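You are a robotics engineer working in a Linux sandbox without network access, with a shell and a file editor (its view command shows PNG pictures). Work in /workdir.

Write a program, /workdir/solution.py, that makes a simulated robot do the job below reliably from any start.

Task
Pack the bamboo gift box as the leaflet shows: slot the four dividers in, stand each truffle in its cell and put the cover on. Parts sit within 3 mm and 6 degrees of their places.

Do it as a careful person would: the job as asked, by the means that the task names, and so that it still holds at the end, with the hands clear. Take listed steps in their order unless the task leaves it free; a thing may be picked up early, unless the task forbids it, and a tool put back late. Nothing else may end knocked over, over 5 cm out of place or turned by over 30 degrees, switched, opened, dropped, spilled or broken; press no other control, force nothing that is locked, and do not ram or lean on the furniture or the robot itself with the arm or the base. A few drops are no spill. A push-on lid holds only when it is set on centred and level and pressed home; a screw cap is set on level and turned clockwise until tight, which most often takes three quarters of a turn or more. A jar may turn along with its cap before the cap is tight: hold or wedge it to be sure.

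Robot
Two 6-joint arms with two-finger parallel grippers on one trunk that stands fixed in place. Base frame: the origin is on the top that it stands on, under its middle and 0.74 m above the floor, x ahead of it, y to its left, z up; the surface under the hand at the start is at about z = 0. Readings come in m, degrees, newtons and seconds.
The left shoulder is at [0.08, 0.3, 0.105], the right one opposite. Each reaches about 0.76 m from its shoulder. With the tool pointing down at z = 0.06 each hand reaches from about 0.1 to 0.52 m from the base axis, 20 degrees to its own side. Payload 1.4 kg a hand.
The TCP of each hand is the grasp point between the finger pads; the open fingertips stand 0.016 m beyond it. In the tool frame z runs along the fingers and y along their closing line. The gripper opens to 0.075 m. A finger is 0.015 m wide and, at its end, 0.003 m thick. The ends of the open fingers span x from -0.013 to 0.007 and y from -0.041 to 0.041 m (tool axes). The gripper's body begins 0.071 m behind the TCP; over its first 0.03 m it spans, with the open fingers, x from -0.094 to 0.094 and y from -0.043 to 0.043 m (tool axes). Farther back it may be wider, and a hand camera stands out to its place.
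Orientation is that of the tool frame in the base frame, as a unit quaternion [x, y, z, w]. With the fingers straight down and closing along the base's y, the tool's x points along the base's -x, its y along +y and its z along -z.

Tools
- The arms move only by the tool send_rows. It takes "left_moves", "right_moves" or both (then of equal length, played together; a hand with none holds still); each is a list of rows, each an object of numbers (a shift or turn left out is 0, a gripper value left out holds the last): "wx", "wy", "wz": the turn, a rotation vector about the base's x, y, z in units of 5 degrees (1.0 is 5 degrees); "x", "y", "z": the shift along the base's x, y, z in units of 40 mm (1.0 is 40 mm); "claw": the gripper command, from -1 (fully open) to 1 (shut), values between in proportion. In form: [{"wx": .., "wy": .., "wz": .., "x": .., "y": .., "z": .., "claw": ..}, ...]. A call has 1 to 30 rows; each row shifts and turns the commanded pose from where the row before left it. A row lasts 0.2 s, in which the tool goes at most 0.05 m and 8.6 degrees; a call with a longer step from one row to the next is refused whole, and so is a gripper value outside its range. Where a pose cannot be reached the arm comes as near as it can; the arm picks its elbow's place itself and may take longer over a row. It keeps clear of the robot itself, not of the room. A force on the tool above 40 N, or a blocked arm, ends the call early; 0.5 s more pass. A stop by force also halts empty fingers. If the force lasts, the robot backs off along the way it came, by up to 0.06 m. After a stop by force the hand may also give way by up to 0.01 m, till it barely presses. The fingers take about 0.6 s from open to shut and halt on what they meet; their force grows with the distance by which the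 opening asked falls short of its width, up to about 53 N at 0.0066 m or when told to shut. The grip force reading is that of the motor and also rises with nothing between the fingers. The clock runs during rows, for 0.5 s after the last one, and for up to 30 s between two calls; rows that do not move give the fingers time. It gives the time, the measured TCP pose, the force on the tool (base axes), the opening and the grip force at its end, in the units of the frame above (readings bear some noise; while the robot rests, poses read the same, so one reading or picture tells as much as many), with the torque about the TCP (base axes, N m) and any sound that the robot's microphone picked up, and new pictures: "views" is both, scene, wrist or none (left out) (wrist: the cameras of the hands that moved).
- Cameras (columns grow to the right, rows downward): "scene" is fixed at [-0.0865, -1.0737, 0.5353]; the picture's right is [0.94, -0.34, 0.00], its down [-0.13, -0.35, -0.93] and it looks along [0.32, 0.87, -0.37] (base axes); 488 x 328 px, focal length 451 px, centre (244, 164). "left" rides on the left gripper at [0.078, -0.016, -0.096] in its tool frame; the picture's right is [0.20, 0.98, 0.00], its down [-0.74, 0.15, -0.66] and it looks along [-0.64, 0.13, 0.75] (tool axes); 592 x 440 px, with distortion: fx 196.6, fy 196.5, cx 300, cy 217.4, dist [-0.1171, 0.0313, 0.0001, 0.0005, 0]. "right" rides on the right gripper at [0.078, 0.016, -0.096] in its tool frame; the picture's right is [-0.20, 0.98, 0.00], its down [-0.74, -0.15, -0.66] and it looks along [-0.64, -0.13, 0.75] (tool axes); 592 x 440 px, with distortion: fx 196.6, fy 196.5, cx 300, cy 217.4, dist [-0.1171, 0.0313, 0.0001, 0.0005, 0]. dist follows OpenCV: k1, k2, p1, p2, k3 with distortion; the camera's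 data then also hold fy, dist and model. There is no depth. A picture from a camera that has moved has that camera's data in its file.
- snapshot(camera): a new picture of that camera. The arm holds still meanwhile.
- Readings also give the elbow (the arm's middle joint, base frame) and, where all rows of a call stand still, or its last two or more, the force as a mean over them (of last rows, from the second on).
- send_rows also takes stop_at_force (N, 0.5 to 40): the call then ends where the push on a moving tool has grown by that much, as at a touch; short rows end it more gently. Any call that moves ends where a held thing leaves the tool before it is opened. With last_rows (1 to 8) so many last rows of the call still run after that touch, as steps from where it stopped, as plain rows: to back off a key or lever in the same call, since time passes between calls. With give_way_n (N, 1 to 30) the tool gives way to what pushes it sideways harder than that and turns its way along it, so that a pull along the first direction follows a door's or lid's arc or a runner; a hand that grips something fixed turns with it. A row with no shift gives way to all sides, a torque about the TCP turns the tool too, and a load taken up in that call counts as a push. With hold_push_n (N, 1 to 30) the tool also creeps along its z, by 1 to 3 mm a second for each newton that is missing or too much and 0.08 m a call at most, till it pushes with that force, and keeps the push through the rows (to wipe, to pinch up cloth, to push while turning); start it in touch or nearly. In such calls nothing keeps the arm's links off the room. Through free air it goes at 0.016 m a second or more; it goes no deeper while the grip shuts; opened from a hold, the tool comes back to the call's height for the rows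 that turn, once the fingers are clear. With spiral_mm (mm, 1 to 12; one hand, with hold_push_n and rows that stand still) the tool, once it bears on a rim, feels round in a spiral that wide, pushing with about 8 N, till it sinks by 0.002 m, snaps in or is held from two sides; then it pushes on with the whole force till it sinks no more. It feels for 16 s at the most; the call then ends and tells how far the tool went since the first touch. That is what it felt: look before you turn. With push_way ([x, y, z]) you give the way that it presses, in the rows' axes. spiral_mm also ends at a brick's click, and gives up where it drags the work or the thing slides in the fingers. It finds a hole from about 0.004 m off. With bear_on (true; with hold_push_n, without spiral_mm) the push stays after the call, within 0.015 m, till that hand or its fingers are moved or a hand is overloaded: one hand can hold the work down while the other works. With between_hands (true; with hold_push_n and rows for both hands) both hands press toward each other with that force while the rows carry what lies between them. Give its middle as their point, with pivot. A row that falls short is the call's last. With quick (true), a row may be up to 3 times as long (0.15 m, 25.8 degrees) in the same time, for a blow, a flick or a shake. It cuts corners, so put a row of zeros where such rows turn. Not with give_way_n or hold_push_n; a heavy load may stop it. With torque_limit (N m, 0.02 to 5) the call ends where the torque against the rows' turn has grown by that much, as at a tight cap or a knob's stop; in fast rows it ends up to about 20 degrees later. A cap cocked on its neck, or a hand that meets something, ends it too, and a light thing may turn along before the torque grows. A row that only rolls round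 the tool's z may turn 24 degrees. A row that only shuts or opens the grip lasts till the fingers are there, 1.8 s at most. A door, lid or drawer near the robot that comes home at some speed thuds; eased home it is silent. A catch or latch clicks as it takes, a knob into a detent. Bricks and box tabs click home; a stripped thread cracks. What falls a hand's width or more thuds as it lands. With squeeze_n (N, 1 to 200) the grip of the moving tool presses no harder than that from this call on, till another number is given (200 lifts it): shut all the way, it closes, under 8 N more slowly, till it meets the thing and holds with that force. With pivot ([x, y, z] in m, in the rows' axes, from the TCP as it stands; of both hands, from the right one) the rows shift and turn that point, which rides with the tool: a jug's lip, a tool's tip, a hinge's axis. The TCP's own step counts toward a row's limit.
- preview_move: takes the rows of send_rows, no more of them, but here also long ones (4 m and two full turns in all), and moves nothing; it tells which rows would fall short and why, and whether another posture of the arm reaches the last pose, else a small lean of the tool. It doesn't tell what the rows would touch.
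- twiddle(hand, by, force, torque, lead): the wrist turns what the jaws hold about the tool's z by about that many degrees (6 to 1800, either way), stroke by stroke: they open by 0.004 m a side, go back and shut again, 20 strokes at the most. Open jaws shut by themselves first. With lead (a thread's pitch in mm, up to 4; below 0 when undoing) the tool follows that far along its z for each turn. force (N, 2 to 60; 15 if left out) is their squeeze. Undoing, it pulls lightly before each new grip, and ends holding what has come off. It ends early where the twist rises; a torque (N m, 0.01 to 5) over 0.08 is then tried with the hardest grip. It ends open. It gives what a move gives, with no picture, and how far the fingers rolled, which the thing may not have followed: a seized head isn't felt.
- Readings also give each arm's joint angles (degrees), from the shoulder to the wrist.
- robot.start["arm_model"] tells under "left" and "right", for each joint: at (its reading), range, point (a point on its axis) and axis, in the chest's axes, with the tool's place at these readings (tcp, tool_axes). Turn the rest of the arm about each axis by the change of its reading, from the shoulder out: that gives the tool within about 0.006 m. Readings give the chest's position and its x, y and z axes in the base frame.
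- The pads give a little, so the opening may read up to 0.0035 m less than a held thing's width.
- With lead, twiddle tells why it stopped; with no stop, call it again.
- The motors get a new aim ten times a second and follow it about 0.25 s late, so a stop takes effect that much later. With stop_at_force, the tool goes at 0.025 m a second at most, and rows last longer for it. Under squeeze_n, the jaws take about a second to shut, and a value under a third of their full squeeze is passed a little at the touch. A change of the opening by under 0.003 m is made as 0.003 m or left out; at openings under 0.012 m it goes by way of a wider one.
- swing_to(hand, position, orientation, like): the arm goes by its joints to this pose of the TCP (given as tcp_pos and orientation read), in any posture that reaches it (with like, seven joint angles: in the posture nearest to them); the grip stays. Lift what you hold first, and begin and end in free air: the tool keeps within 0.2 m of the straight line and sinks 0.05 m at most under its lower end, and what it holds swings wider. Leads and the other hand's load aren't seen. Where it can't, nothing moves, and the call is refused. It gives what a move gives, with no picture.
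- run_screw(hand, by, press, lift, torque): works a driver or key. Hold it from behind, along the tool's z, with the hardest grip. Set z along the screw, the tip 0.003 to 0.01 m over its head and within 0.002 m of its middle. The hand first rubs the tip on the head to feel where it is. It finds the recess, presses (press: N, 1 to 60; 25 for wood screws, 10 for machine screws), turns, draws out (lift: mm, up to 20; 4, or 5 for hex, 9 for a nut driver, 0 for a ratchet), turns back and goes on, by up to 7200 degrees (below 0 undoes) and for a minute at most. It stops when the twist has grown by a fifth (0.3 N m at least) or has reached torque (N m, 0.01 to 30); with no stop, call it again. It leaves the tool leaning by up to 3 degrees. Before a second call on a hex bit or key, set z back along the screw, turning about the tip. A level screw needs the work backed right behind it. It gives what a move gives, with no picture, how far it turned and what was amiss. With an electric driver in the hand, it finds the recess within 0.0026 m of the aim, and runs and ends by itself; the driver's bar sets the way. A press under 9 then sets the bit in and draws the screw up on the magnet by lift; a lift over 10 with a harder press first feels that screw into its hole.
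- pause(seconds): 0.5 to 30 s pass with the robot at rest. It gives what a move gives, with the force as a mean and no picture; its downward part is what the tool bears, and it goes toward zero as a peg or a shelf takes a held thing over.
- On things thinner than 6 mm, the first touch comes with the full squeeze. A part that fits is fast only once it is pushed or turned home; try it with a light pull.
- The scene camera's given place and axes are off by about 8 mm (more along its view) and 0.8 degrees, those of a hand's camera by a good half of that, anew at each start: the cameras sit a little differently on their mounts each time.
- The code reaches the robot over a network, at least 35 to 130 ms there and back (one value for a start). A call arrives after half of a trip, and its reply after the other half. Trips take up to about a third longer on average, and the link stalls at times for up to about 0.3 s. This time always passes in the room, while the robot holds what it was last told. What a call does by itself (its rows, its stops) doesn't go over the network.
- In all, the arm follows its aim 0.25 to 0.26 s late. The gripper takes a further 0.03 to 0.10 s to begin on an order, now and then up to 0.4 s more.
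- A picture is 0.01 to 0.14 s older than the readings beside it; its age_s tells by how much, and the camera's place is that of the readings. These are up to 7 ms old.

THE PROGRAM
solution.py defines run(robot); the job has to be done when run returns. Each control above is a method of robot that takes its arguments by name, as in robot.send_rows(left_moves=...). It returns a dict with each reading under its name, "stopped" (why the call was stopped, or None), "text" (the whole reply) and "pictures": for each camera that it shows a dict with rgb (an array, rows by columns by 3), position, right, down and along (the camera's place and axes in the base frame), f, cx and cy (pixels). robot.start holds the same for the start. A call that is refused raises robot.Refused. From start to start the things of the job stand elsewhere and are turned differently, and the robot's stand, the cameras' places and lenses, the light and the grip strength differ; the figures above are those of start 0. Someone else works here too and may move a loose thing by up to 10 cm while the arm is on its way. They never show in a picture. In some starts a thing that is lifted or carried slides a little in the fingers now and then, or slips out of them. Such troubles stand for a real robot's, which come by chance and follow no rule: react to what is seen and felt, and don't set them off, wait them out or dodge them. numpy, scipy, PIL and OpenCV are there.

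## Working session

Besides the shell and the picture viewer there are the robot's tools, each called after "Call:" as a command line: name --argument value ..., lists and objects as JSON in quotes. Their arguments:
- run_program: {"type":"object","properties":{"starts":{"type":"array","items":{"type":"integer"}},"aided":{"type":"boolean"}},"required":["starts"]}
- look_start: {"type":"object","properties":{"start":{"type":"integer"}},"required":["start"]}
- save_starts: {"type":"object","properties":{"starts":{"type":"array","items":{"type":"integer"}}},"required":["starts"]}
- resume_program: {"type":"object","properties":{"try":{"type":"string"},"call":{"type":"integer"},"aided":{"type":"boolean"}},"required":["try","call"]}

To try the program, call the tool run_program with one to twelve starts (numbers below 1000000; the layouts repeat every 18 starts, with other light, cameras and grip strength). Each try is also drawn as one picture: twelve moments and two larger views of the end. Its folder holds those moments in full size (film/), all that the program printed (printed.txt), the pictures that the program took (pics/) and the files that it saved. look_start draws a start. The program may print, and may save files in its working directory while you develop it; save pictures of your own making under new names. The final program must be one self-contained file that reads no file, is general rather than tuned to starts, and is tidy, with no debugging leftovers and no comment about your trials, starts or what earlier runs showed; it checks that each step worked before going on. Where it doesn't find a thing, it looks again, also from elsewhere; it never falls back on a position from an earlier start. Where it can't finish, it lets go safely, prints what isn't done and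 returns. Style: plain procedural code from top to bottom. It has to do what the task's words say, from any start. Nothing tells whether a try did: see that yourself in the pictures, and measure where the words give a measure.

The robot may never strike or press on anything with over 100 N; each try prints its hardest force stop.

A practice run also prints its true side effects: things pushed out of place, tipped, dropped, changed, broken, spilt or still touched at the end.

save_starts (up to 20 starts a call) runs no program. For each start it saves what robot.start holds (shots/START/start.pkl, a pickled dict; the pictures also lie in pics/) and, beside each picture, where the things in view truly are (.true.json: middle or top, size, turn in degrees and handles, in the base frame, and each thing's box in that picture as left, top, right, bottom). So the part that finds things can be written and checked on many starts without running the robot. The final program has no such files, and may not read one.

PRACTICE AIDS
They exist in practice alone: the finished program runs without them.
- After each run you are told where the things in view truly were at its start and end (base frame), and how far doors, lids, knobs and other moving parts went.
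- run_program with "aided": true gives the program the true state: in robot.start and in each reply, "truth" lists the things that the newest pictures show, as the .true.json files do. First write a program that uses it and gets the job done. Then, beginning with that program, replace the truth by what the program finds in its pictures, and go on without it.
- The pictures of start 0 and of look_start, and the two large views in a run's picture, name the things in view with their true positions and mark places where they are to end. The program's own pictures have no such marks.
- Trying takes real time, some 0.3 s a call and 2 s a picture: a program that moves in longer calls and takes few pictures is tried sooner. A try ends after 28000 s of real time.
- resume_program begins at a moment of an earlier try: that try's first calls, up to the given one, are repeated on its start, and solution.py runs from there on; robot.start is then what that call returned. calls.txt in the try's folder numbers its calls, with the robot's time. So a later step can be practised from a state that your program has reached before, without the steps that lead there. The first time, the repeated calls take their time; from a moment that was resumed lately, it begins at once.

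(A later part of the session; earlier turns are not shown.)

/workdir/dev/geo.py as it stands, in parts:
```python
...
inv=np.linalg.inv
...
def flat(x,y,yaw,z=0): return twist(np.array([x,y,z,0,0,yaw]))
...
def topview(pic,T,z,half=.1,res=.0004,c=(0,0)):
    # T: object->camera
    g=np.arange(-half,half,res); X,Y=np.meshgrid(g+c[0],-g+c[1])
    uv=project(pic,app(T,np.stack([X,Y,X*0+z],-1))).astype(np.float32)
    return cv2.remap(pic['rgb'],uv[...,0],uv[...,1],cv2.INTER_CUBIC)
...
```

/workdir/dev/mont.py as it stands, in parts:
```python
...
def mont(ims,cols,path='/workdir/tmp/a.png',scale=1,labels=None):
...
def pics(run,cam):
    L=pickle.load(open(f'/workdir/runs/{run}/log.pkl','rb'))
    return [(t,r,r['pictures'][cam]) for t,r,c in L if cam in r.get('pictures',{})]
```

View /workdir/tmp/a.png

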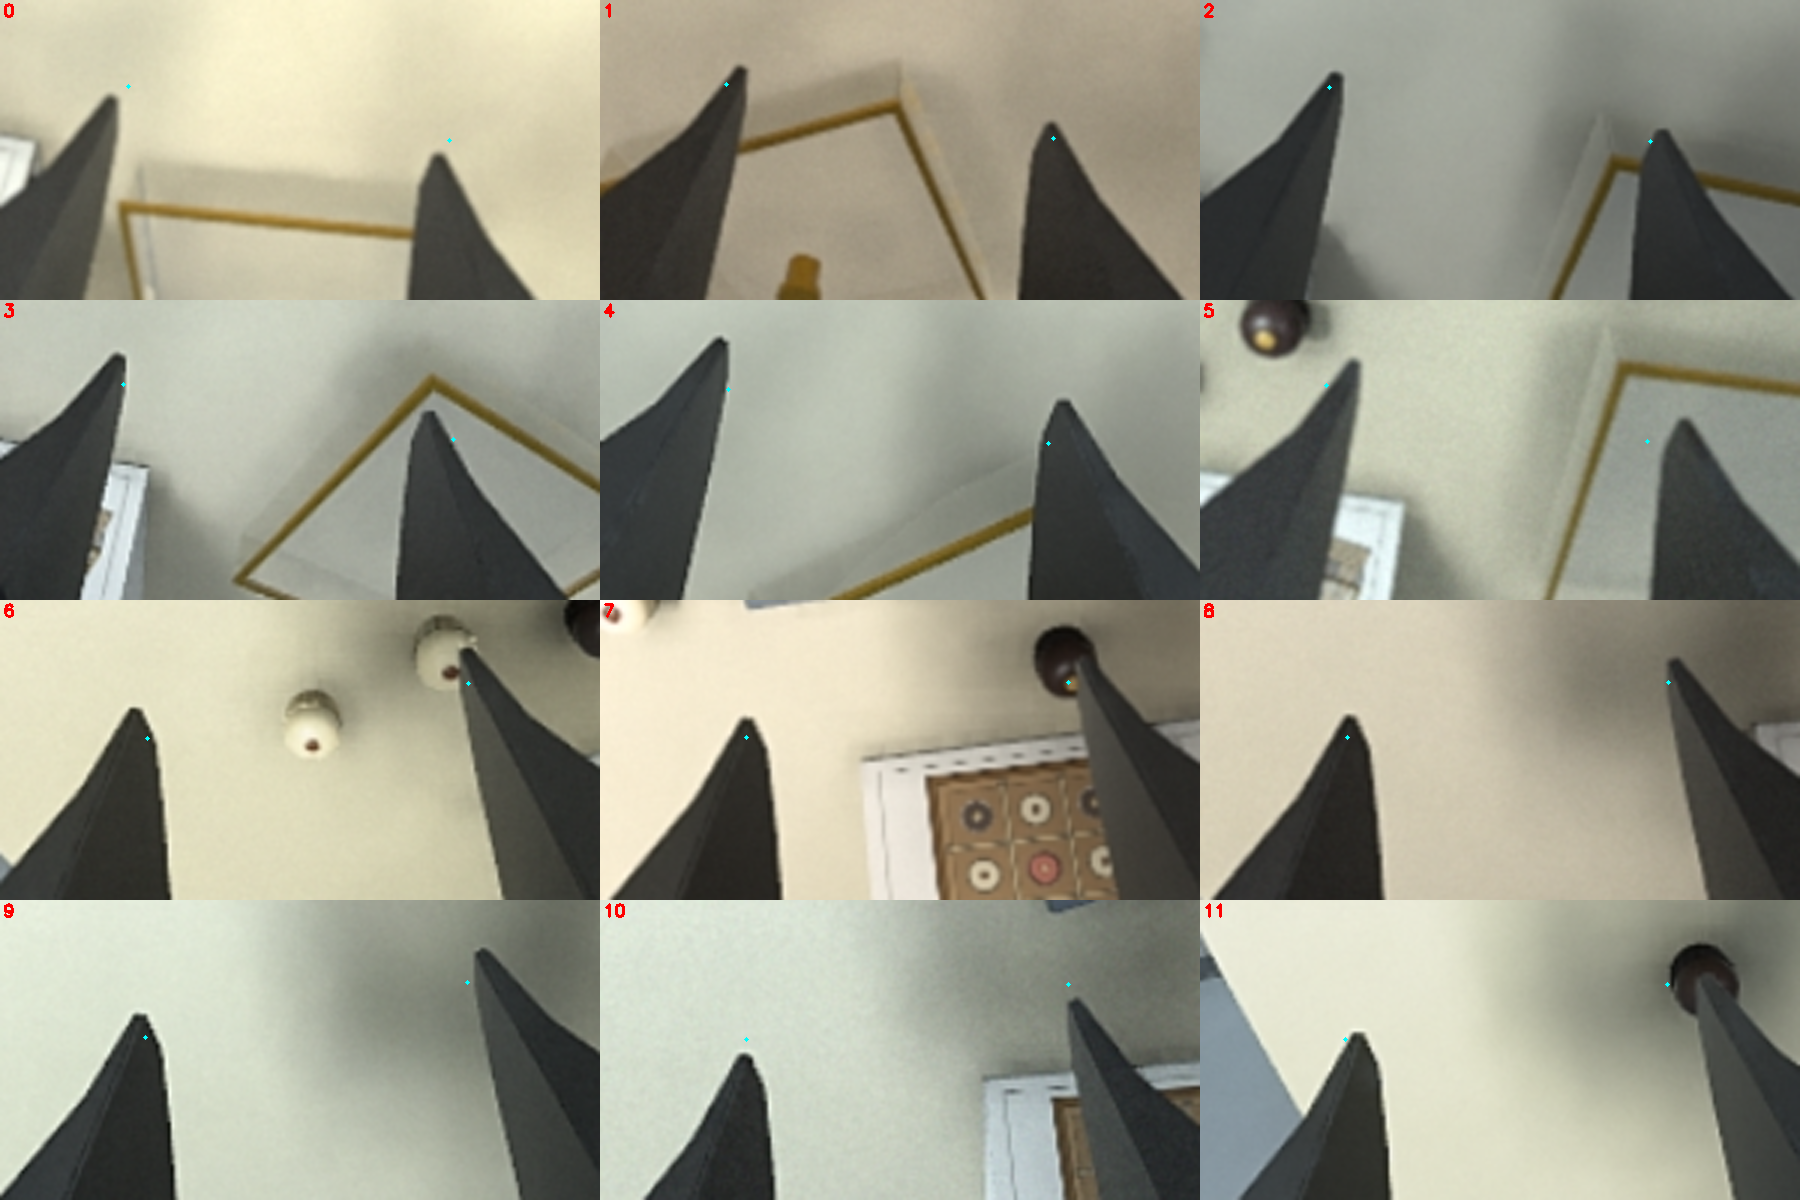

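```bash
cd /workdir; ls; ls dev tmp runs; cat dev/explib.py dev/kin.py dev/geo.py
```

```text
dev
pics
runs
shots
solution.py
start0
tmp
dev:
e1.py
e2.py
e3.py
explib.py
geo.py
kin.py
mont.py
track.py

runs:
002_start4
003_start4
004_start4
005_start12
005_start3
005_start6

tmp:
a.png
c4.pkl
fb.pkl
fitbox.py
obs.pkl
sheet.py
sheet_left0.png
sheet_left1.png
sheet_right0.png
sheet_right1.png
sheet_scene0.png
sheet_scene1.png
t.py
t2.py
t3.py
t4.py
t5.py
t6.py
import numpy as np, cv2, pickle, time
from scipy.spatial.transform import Rotation as Rot
np.set_printoptions(precision=4, suppress=True, linewidth=200)
DOWN=np.diag([-1.,1,-1])
def Rz(a): return Rot.from_euler('z',a,degrees=True).as_matrix()
def Ry(a): return Rot.from_euler('y',a,degrees=True).as_matrix()
def Rx(a): return Rot.from_euler('x',a,degrees=True).as_matrix()
S={}
LOG=[]
def pose(r,h): return np.array(r[h+'_tcp_pos']),Rot.from_quat(r[h+'_orientation']).as_matrix()
def init(robot):
    S['robot']=robot; S['r']=robot.start
    for h in('left','right'): S[h]=pose(robot.start,h)
    LOG.append(('start',robot.start,None))
def rows(h,p,R,claw=None,step=0.04,ast=7,hold=0):
    p0,R0=S[h]; d=np.array(p)-p0; w=Rot.from_matrix(R@R0.T).as_rotvec(degrees=True)
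    n=max(1,int(np.ceil(max(np.linalg.norm(d)/step,np.linalg.norm(w)/ast))))
    row=dict(zip(('x','y','z','wx','wy','wz'),map(float,np.r_[d/n/.04,w/n/5])))
    if claw is not None: row['claw']=claw
    return [row]*n+[{'x':0.}]*hold
def go(h,p,R,claw=None,tag='',step=0.04,ast=7,hold=2,**k):
    S[h]=pose(S['r'],h)
    m=ik(S['robot'].start['arm_model'][h],np.array(p,float),R)[1]
    if m<2: print('SKIP',tag,m); return
    rr=rows(h,p,R,claw,step,ast,hold)
    while len(rr)>30:
        S['robot'].send_rows(**{h+'_moves':rr[:30]}); rr=rr[30:]
    r=S['robot'].send_rows(**{h+'_moves':rr},**k)
    S[h]=(np.array(p,float),R); S['r']=r
    q,Q=pose(r,h)
    print(tag,h,'t',r['time_s'],'cmd',np.array(p),'err',(q-p)*1000,Rot.from_matrix(Q@R.T).as_rotvec(degrees=True).round(2),'F',r[h+'_wrist_force'],'w',r[h+'_grip_width'],r[h+'_gripper_force'],'J',r[h+'_joint angles'],r['stopped'])
    LOG.append((tag,r,(h,np.array(p),R)))
    return r
def snap(c,tag=''):
    r=S['robot'].snapshot(camera=c); LOG.append((tag+'_snap',r,None)); return r
def save(): pickle.dump(LOG,open('log.pkl','wb'))
def truth(r,name): return [t for t in r['truth'] if t['name']==name]

def rel(h,d,w=(0,0,0),n=1,hold=1,**k):
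    row=dict(zip(('x','y','z','wx','wy','wz'),map(float,np.r_[np.array(d)/n/.04,np.array(w)/n/5])))
    r=S['robot'].send_rows(**{h+'_moves':[row]*n+[{'x':0.}]*hold},**k); S['r']=r
    LOG.append(('rel',r,(h,d,w)))
    return r
def tool(yaw,tilt=0): return Rz(yaw)@Ry(tilt)@DOWN
def fk(model,q):
    """Tool pose in the base frame, joint axes and points, for seven joint readings (degrees)."""
    R=np.eye(3); t=np.zeros(3); ax=[]; pts=[]
    for a,p,d in zip(np.array(model['axis']),np.array(model['point']),np.radians(np.array(q)-model['at'])):
        n=np.linalg.norm(a)
        if n<.5: continue
        a=a/n
        ax.append(R@a); pts.append(R@p+t+[0,0,.105])
        Q=Rot.from_rotvec(a*d).as_matrix()
        t=t+R@(p-Q@p); R=R@Q
    T=Rot.from_matrix(np.array(model['tool_axes']).T).as_matrix()
    return R@model['tcp']+t+[0,0,.105],R@T,np.array(ax),np.array(pts)
J6=[0,1,3,4,5,6]
def ik(model,p,R,q0=None):
    q=np.array(model['at'] if q0 is None else q0,float)
    for i in range(60):
        P,Q,ax,pts=fk(model,q)
        e=np.r_[p-P,Rot.from_matrix(R@Q.T).as_rotvec()]
        if np.abs(e).max()<1e-5: break
        J=np.vstack([np.cross(ax,P-pts).T,ax.T])
        d=np.linalg.solve(J.T@J+1e-5*np.eye(6),J.T@e)
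        q[J6]+=np.degrees(d*min(1,.3/np.abs(d).max()))
    rg=np.array(model['range'])[J6]
    m=np.minimum(q[J6]-rg[:,0],rg[:,1]-q[J6]).min()
    return q,(m if np.abs(e).max()<1e-3 else -99)
import numpy as np, cv2, pickle, sys
from scipy.spatial.transform import Rotation as Rot
from scipy.optimize import least_squares
from scipy.ndimage import map_coordinates
np.set_printoptions(precision=3, suppress=True, linewidth=200)
def frame(R=np.eye(3),p=(0,0,0)):
    T=np.eye(4); T[:3,:3]=R; T[:3,3]=p; return T
def twist(x): return frame(Rot.from_rotvec(x[3:]).as_matrix(),x[:3])
def untwist(T): return np.r_[T[:3,3],Rot.from_matrix(T[:3,:3]).as_rotvec()]
def show(T): x=untwist(T); return np.r_[x[:3]*1e3,np.degrees(x[3:])].round(2)
inv=np.linalg.inv
def app(T,P): return np.asarray(P)@T[:3,:3].T+T[:3,3]
def flat(x,y,yaw,z=0): return twist(np.array([x,y,z,0,0,yaw]))
def campose(pic): return frame(Rot.from_matrix(np.array([pic['right'],pic['down'],pic['along']]).T).as_matrix(),pic['position'])
def toolpose(r,h): return frame(Rot.from_quat(r[h+'_orientation']).as_matrix(),r[h+'_tcp_pos'])
def project(pic,P):
    z=np.maximum(P[...,2],1e-3); x=P[...,0]/z; y=P[...,1]/z
    k1,k2,p1,p2,k3=pic.get('dist',np.zeros(5)); r=np.minimum(x*x+y*y,6); g=1+r*(k1+r*(k2+r*k3))
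    return np.stack([pic['cx']+pic['f']*(x*g+2*p1*x*y+p2*(r+2*x*x)),pic['cy']+pic.get('fy',pic['f'])*(y*g+p1*(r+2*y*y)+2*p2*x*y)],-1)
def rays(pic,uv):
    K=np.array([[pic['f'],0,pic['cx']],[0,pic.get('fy',pic['f']),pic['cy']],[0,0,1]])
    n=cv2.undistortPointsIter(np.asarray(uv,float).reshape(-1,1,2),K,np.array(pic.get('dist',np.zeros(5)),float),None,None,(3,50,1e-9))[:,0]
    return np.c_[n,np.ones(len(n))]
def topview(pic,T,z,half=.1,res=.0004,c=(0,0)):
    # T: object->camera
    g=np.arange(-half,half,res); X,Y=np.meshgrid(g+c[0],-g+c[1])
    uv=project(pic,app(T,np.stack([X,Y,X*0+z],-1))).astype(np.float32)
    return cv2.remap(pic['rgb'],uv[...,0],uv[...,1],cv2.INTER_CUBIC)
def hidden(P,eye,solids):
    d=eye-P; d=np.where(np.abs(d)<1e-9,1e-9,d); h=np.zeros(len(P),bool)
    for lo,hi in solids:
        a=(np.array(lo)+1e-4-P)/d; b=(np.array(hi)-1e-4-P)/d
        t0=np.minimum(a,b).max(1); t1=np.maximum(a,b).min(1)
        h|=(t1>np.maximum(t0,0))&(t0<1)
    return h
def sample(img,uv):
    sh=uv.shape[:-1]; u=uv.reshape(-1,2)
    if img.ndim==2: return map_coordinates(img,[u[:,1],u[:,0]],order=1,mode='nearest').reshape(sh)
    return np.stack([map_coordinates(img[...,c],[u[:,1],u[:,0]],order=1,mode='nearest') for c in range(img.shape[2])],-1).reshape(*sh,-1)
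```

```bash
cd /workdir; cat dev/track.py dev/mont.py; cat tmp/t5.py; cat tmp/t6.py; cat tmp/t4.py
```

```text
from geo import *
from scipy.ndimage import gaussian_filter1d, maximum_filter1d
# Colours of top and side faces relative to the table's.
TABLE,WOOD,STRIP,GOLD,DARK=range(5)
SHADES=np.array([[1,1,1],[1,1,1],[.95,.7,.5],[.5,.32,.18],[1.15,1.08,.95],[.66,.59,.44],[.8,.62,.2],[.55,.42,.14],[.35,.22,.12],[.35,.22,.12]])
def block(x,y,z,m): return np.r_[x[0],y[0],z[0],x[1],y[1],z[1],m]
def turned(b,k):
    R=np.round(flat(0,0,k*np.pi/2)[:3,:3]); a,c=R@b[:3],R@b[3:6]
    return np.r_[np.minimum(a,c),np.maximum(a,c),b[6]]
def box_model(tb=.008,wo=.08,wi=.072,h=.026,fo=.088,pitch=.0245):
    B=[block((-fo,fo),(-fo,fo),(0,tb),WOOD)]
    for k in range(4):
        B.append(turned(block((wi,wo),(-wo,wo),(tb,h),WOOD),k))
        for s in(-pitch,pitch): B.append(turned(block((wi-1e-5,.076),(s-.0038,s+.0038),(h-.002,h+1e-5),DARK),k))
    return np.array(B)
def cast(blocks,eye,d):
    d=np.where(np.abs(d)<1e-9,1e-9,d)[:,None]
    a=(blocks[:,:3]-eye)/d; b=(blocks[:,3:6]-eye)/d
    near=np.minimum(a,b); t=near.max(2); t[(t>np.maximum(a,b).min(2))|(t<0)]=9
    i=t.argmin(1); k=np.arange(len(i)); t=t[k,i]
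    return np.where(t<9,2*blocks[i,6].astype(int)+(near[k,i].argmax(1)<2),0),t
def outline(blocks,gap=.004):
    P=[];D=[]
    for b in blocks:
        for a in range(3):
            n=int(round((b[a+3]-b[a])/gap)); u,v=(a+1)%3,(a+2)%3
            for i,j in((0,0),(0,3),(3,0),(3,3)):
                p=np.zeros((n,3)); p[:,a]=b[a]+(np.arange(n)+.5)/max(n,1)*(b[a+3]-b[a]); p[:,u]=b[u+i]; p[:,v]=b[v+j]
                P.append(p); D.append(np.tile(np.eye(3)[a],(n,1)))
    return np.vstack(P),np.vstack(D)
def feat(c): return np.stack([c.mean(-1),2*(c[...,0]-c[...,2])],-1)
def prep(pic):
    if 'img' not in pic:
        a=pic['rgb'].astype(np.float32); s=a[:220:3,::3].reshape(-1,3); s=s[(s.min(1)>90)&(s[:,2]>.68*s[:,0])&(s[:,2]<1.05*s[:,0])&(s.max(1)<250)]
        pic['img']=a/np.median(s,0).astype(np.float32)
        g=pic['img']; m=((g.mean(2)<.55)&(g[...,0]<g[...,2]*1.0)).astype(np.uint8); m[330:]=1
        m=cv2.morphologyEx(m,cv2.MORPH_CLOSE,np.ones((3,3))); n,l=cv2.connectedComponents(m)
        pic['hand']=cv2.dilate((l==l[-1,300]).astype(np.uint8),np.ones((7,7)))>0
    return pic['img']
def visible_edges(pic,T,blocks,pts=None):
    P,D=outline(blocks) if pts is None else pts
    C=app(T,P); uv=project(pic,C); H,W=pic['rgb'].shape[:2]
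    ok=(C[:,2]>.03)&(np.abs(uv-[W/2,H/2])<[W/2-5,H/2-4]).all(1)&(np.hypot(C[:,0],C[:,1])<2*C[:,2])
    ok[ok]=~pic['hand'][uv[ok,1].astype(int),uv[ok,0].astype(int)]
    P,D,uv=P[ok],D[ok],uv[ok]
    if not len(P): return P,uv,uv,uv
    t=project(pic,app(T,P+D*1e-4))-uv; L=np.linalg.norm(t,axis=1); n=np.c_[-t[:,1],t[:,0]]/L[:,None]
    eye=inv(T)[:3,3]; side=[]
    for s in(-1.6,-.1,.1,1.6):
        d=rays(pic,uv+n*s)@T[:3,:3]; d/=np.linalg.norm(d,axis=1)[:,None]; side.append(cast(blocks,eye,d))
    step=feat(SHADES[side[2][0]])-feat(SHADES[side[1][0]])
    ok=(np.linalg.norm(step,axis=1)>.1)&(np.minimum(side[1][1],side[2][1])>np.linalg.norm(P-eye,axis=1)-.002)&(L>.04)
    ok&=(side[0][0]==side[1][0])&(side[2][0]==side[3][0])
    return P[ok],uv[ok],n[ok],step[ok]
def jac(pic,T,P,n):
    uv=project(pic,app(T,P))
    return np.stack([((project(pic,app(T@twist(e*1e-5),P))-uv)*n).sum(1)*1e5 for e in np.eye(6)],1)
def profiles(pic,uv,n,step,s):
    t=n[:,::-1]*[1,-1]
    f=feat(np.mean([sample(pic['img'],uv[:,None]+n[:,None]*s[:,None]+t[:,None]*k) for k in(-1,0,1)],0))
    g=gaussian_filter1d(f,.6/(s[1]-s[0]),axis=1,order=1)/(s[1]-s[0])
    size=np.linalg.norm(step,axis=1)[:,None]
    r=(g*step[:,None]).sum(2)/size
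    like=np.clip((r/(np.linalg.norm(g,axis=2)+1e-6)-.5)/.3,0,1)
    return r,like*np.clip(r/(f[...,0]+.15)/(.12*size),0,1)
def track(pic,T,blocks,sigma,pts=None,rounds=3,final=None):
    prep(pic); T0=T; sigma=np.array(sigma,float); rng=np.random.default_rng(0); sg=sigma.copy()
    pts=outline(blocks) if pts is None else pts
    for it in range(rounds):
        P,uv,n,step=visible_edges(pic,T,blocks,pts)
        if len(P)<12: return T,0,np.zeros((6,6))
        J=jac(pic,T,P,n); w=np.clip(2.5*np.percentile(np.linalg.norm(J*sg,axis=1),90),4,40).round()
        s=np.arange(-w,w+.1,.5); _,R=profiles(pic,uv,n,step,s); R[:,[0,-1]]=0
        x0=untwist(inv(T0)@T); mean=np.zeros(6); L=np.diag(sg); k=np.arange(len(P))
        for j in range(7):
            spread=np.median(np.linalg.norm(J@L,axis=1))
            Q=gaussian_filter1d(maximum_filter1d(R,int(spread*.6)*2+1,axis=1),1+spread*.4,axis=1)
            X=mean+rng.standard_normal((1500,6))@L.T
            sc=Q[k,np.clip((X@J.T+w)*2+.5,0,len(s)-1).astype(int)].mean(1)-.003*(((X+x0)/sigma)**2).sum(1)
            top=X[np.argsort(-sc)[:40]]; mean=top.mean(0); L=np.linalg.cholesky(np.cov(top.T)*1.3+np.diag(sg*.01)**2)
        T=T@twist(mean); sg=sg*.4
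    for it in range(3):
        P,uv,n,step=visible_edges(pic,T,blocks,pts)
        if len(P)<12: return T,0,np.zeros((6,6))
        s=np.arange(-4,4.1,.25); r,R=profiles(pic,uv,n,step,s); k=np.arange(len(P))
        peak=(r>=np.roll(r,1,1))&(r>=np.roll(r,-1,1))&(np.abs(s)<2.6)
        sc=peak*r*R*np.exp(-s**2/6); i=np.clip(sc.argmax(1),1,len(s)-2)
        off=s[i]+.125*(r[k,i-1]-r[k,i+1])/np.minimum(r[k,i-1]-2*r[k,i]+r[k,i+1],-1e-9)
        q=R[k,i]*(sc[k,i]>0); off=np.where(q>0,off,0); J=jac(pic,T,P,n); x0=untwist(inv(T0)@T); x=np.zeros(6)
        for j in range(8):
            e=off-J@x; wt=q/(1+(e/.6)**2)**2; info=(J.T*wt)@J/1.5**2
            x=np.linalg.solve(info+np.diag(sigma**-2),(J.T*wt)@off/1.5**2-x0/sigma**2)
        if final is not None: final.update(P=P,uv=uv+n*off[:,None],n=n,wt=wt,e=e,q=q,step=step)
        T=T@twist(x)
    return T,np.mean((q>.4)&(np.abs(e)<1)),info
def overlay(pic,T,blocks,fin=None,sc=2):
    im=cv2.resize(pic['rgb'],None,fx=sc,fy=sc,interpolation=cv2.INTER_CUBIC)
    P,uv,n,step=visible_edges(pic,T,blocks)
    for u in uv: cv2.circle(im,tuple((u*sc+(sc-1)/2).round().astype(int)),1,(0,255,255),-1)
    return im
import sys,pickle,numpy as np,cv2
from PIL import Image
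def mont(ims,cols,path='/workdir/tmp/a.png',scale=1,labels=None):
    ims=[cv2.resize(np.ascontiguousarray(i),None,fx=scale,fy=scale,interpolation=cv2.INTER_CUBIC if scale>1 else cv2.INTER_AREA) for i in ims]
    H=max(i.shape[0] for i in ims); W=max(i.shape[1] for i in ims)
    out=np.zeros((H*((len(ims)+cols-1)//cols),W*cols,3),np.uint8)
    for k,i in enumerate(ims):
        if i.ndim==2: i=np.dstack([i]*3)
        i=i.copy(); cv2.putText(i,str(labels[k] if labels else k),(3,16),0,.55,(255,0,0),2)
        out[k//cols*H:k//cols*H+i.shape[0],k%cols*W:k%cols*W+i.shape[1]]=i
    Image.fromarray(out).save(path)
def pics(run,cam):
    L=pickle.load(open(f'/workdir/runs/{run}/log.pkl','rb'))
    return [(t,r,r['pictures'][cam]) for t,r,c in L if cam in r.get('pictures',{})]
import sys; sys.path.insert(0,'/workdir/dev')
from track import *
exec(open('/workdir/dev/kin.py').read())
ALL=pickle.load(open('tmp/obs.pkl','rb'))
def cam(AM,X0,q,x):
    # x: 7x6 twists (about each joint point, in world axes at the reference posture)
    T=np.eye(4); pts=np.array(AM['point'])[J6]+[0,0,.105]; ax=np.array(AM['axis'])[J6]; d=np.radians(q-AM['at'])[J6]
    for j in range(6):
        T=T@frame(p=pts[j])@twist(x[j])@twist(np.r_[0,0,0,ax[j]/np.linalg.norm(ax[j])*d[j]])@frame(p=-pts[j])
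    return T@frame(Rot.from_matrix(np.array(AM['tool_axes']).T).as_matrix(),np.array(AM['tcp'])+[0,0,.105])@X0@twist(x[6])
def fit(key,sg,verbose=False):
    obs,AM,X0=ALL[key]; k=42
    errs=lambda x:[untwist(inv(T)@inv(cam(AM,X0,q,x.reshape(7,6)*sg))@B) for i,T,info,q,B,dq,F in obs]
    W=[np.linalg.cholesky(inv(inv(o[2]+np.eye(6))+np.diag(np.r_[[.0003]*3,[.001]*3]**2))).T for o in obs]
    x=np.zeros(k); F=lambda x:np.array([w@e for w,e in zip(W,errs(x))])
    for it in range(2):
        r=F(x); J=np.stack([(F(x+e*1e-4)-r)*1e4 for e in np.eye(k)],-1); d=np.zeros(k); wt=np.ones(len(r))
        for j in range(15):
            A=np.einsum('n,nij,nik->jk',wt,J,J)+np.eye(k); d=-np.linalg.solve(A,np.einsum('n,nij,ni->j',wt,J,r)+x)
            c=((r+J@d)**2).sum(1); wt=1/(1+c/12)
        x=x+d
    E=np.array(errs(x)); x=x.reshape(7,6)*sg
    print(key,'cost %.0f'%(np.median(c)*10),(1.48*np.median(np.abs(E),0)*[1e3,1e3,1e3,57,57,57]).round(2))
    print(' t',*(x[:,:3]*1e3).round().astype(int)); print(' r',*(x[:,3:]*57.3).round(1))
    if verbose:
        for o,e in zip(obs,E): print(o[0],(e*[1e3,1e3,1e3,57,57,57]).round(1),o[3][J6].round(),np.sign(o[5][J6]).astype(int))
sg=np.tile(np.r_[[.004]*3,[.02]*3],(7,1)); sg[0,:3]=.012; sg[3,4]=.07; sg[5,5]=.05; sg[6]=[.004]*3+[.007]*3
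for key in ALL: fit(key,sg,key==('005_start6','left'))
import sys; sys.path.insert(0,'/workdir/dev')
from mont import *; from track import *
src=open('tmp/t5.py').read(); exec(src[src.index('exec(open'):src.index('def fit')])
obs,AM,X0=pickle.load(open('tmp/obs4.pkl','rb')) if 0 else (None,None,None)
P=pics('004_start4','left'); M=box_model(); obs=[]; AM=P[0][1]['arm_model']['left']
X0=np.mean([inv(toolpose(r,'left'))@campose(p) for t,r,p in P],0); X0=frame(Rot.from_matrix(X0[:3,:3]).as_matrix(),X0[:3,3]); Q={}
for i in range(len(P)):
    p=P[i][2]; Tr=campose(p)@inv(X0); Q[i]=ik(AM,Tr[:3,3],Tr[:3,:3],P[i][1]['left_joint angles'])[0]
    if i not in [0,1,3,4,5,6,7,8,9,10,11,12,13,14,15,17,20,21,22,23,31]: continue
    B=flat(.323,.081,np.radians(1)) if i<2 else flat(.255,.127,np.radians(2))
    j=np.radians(Q[i][0]); T=inv(frame(p=Tr[:3,3])@twist(np.r_[0,0,0,np.sin(j)*.063,np.cos(j)*.063,0])@frame(p=-Tr[:3,3])@campose(p))@B
    T,q,info=track(p,T,M,[.008,.008,.006,.02,.02,.02]); obs.append((i,T,info,Q[i],B,0,0))
ALL={0:(obs,AM,X0)}
exec(src[src.index('def fit'):src.index('for key in ALL')].replace("    if verbose:","    return x\n    if verbose:"))
x=fit(0,sg); C={i:cam(AM,X0,Q[i],x) for i in Q}; pickle.dump(C,open('tmp/c4.pkl','wb'))
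def grid(im,half,res):
    for v in np.arange(-.1,.101,.01):
        k=int(round((v+half)/res)); im[k,::4]=(0,255,255) if abs(v)>1e-6 else (255,0,0); im[::4,k]=(0,255,255) if abs(v)>1e-6 else (255,0,0)
    return im
R=flat(.279,.318,np.radians(-94)); K=flat(.533,.431,np.radians(179))
mont([grid(topview(P[i][2],inv(C[i])@O,z,.1,.00025),.1,.00025) for i,O,z in[(16,R,.019),(19,R,.03),(28,K,.04),(29,K,.04)]],2)
import sys; sys.path.insert(0,'/workdir/dev')
from mont import *; from track import *
exec(open('/workdir/dev/kin.py').read())
def tips(grey,guess):
    out=[]
    for u,v in guess:
        u,v=int(u),int(v); a=cv2.resize(grey[v-24:v+30,u-22:u+22].astype(np.float32),None,fx=6,fy=6,interpolation=cv2.INTER_CUBIC)
        m=(a<(np.percentile(a,5)+np.percentile(a,60))/2).astype(np.uint8); n,l=cv2.connectedComponents(m)
        k=np.bincount(l[-1][l[-1]>0]).argmax(); y,x=np.nonzero(l==k); top=y<y.min()+9
        out.append([(x[top].mean()+.5)/6-.5+u-22,(y.min())/6-.5+v-24])
    return np.array(out)
if __name__=='__main__':
  for run in ['005_start6','005_start3','005_start12']:
    for h in('left','right'):
        P=pics(run,h); X=np.array([show(inv(toolpose(r,h))@campose(p)) for t,r,p in P]); 
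        g=np.percentile([p['rgb'].mean(2) for t,r,p in P],75,axis=0); p=P[0][2]; X0=inv(toolpose(P[0][1],h))@campose(p)
        uv=tips(g,project(p,app(inv(X0),[[0.003,-.0385,.016],[0.003,.0385,.016]])))
        s=least_squares(lambda x:(project(p,app(inv(frame(p=x)@X0),[[0.003,-.039,.016],[0.003,.039,.016]]))-uv).ravel(),np.zeros(3))
        print(run,h,X.mean(0)[:3].round(1),X.std(0)[:3].round(2),'tip he',(s.x*1e3).round(1),s.fun.round(1))
  for h in('left','right'):
    A=[]
    for i in range(18):
        d=pickle.load(open(f'shots/{i}/start.pkl','rb')); p=d['pictures'][h]; X0=inv(toolpose(d,h))@campose(p)
        uv=tips(p['rgb'].mean(2),project(p,app(inv(X0),[[0.003,-.0385,.016],[0.003,.0385,.016]])))
        s=least_squares(lambda x:(project(p,app(inv(frame(p=x)@X0),[[0.003,-.039,.016],[0.003,.039,.016]]))-uv).ravel(),np.zeros(3))
        if np.abs(s.fun).max()<1: A.append(np.r_[s.x*1e3,X0[:3,3]*1e3])
    print(h,len(A),np.mean(A,0),np.std(A,0))
```

```bash
cd /workdir; cat > tmp/t7.py <<'E'
import sys; sys.path.insert(0,'/workdir/dev')
from mont import *; from track import *
P=pics('004_start4','left'); C=pickle.load(open('tmp/c4.pkl','rb'))
def grid(im,half,res):
    for v in np.arange(-.09,.091,.01):
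        k=int(round((v+half)/res)); c=(0,255,255) if abs(v)>1e-6 else (255,0,0); im[k,::4]=c; im[::4,k]=c
    return im
R=flat(.279,.318,np.radians(-94)); K=flat(.533,.431,np.radians(179))
mont([grid(topview(P[i][2],inv(C[i])@O,z,.1,.0003),.1,.0003) for i,O,z in[(16,R,.019),(19,R,.03),(28,K,.04),(29,K,.04)]],2)
E
python tmp/t7.py; cp tmp/a.png tmp/b.png; python - <<'E'
import sys; sys.path.insert(0,'/workdir/dev')
from mont import *
P=pics('004_start4','left'); print(len(P),[t for t,r,p in P])
mont([P[i][2]['rgb'] for i in(16,17,19,20,28,29)],2,labels=(16,17,19,20,28,29))
E
```

```text
35 ['start', 'box', 'box', 'box', 'box', 'box', 'box', 'box', 'box', 'box', 'box', 'box', 'box', 'box', 'box', 'box', 'rack', 'rack', 'rack', 'rack', 'rack', 'rack', 'rack', 'rack', 'rack', 'rack', 'rack', 'cover', 'cover', 'cover', 'cover', 'claw', 'claw', 'claw', 'claw']
```

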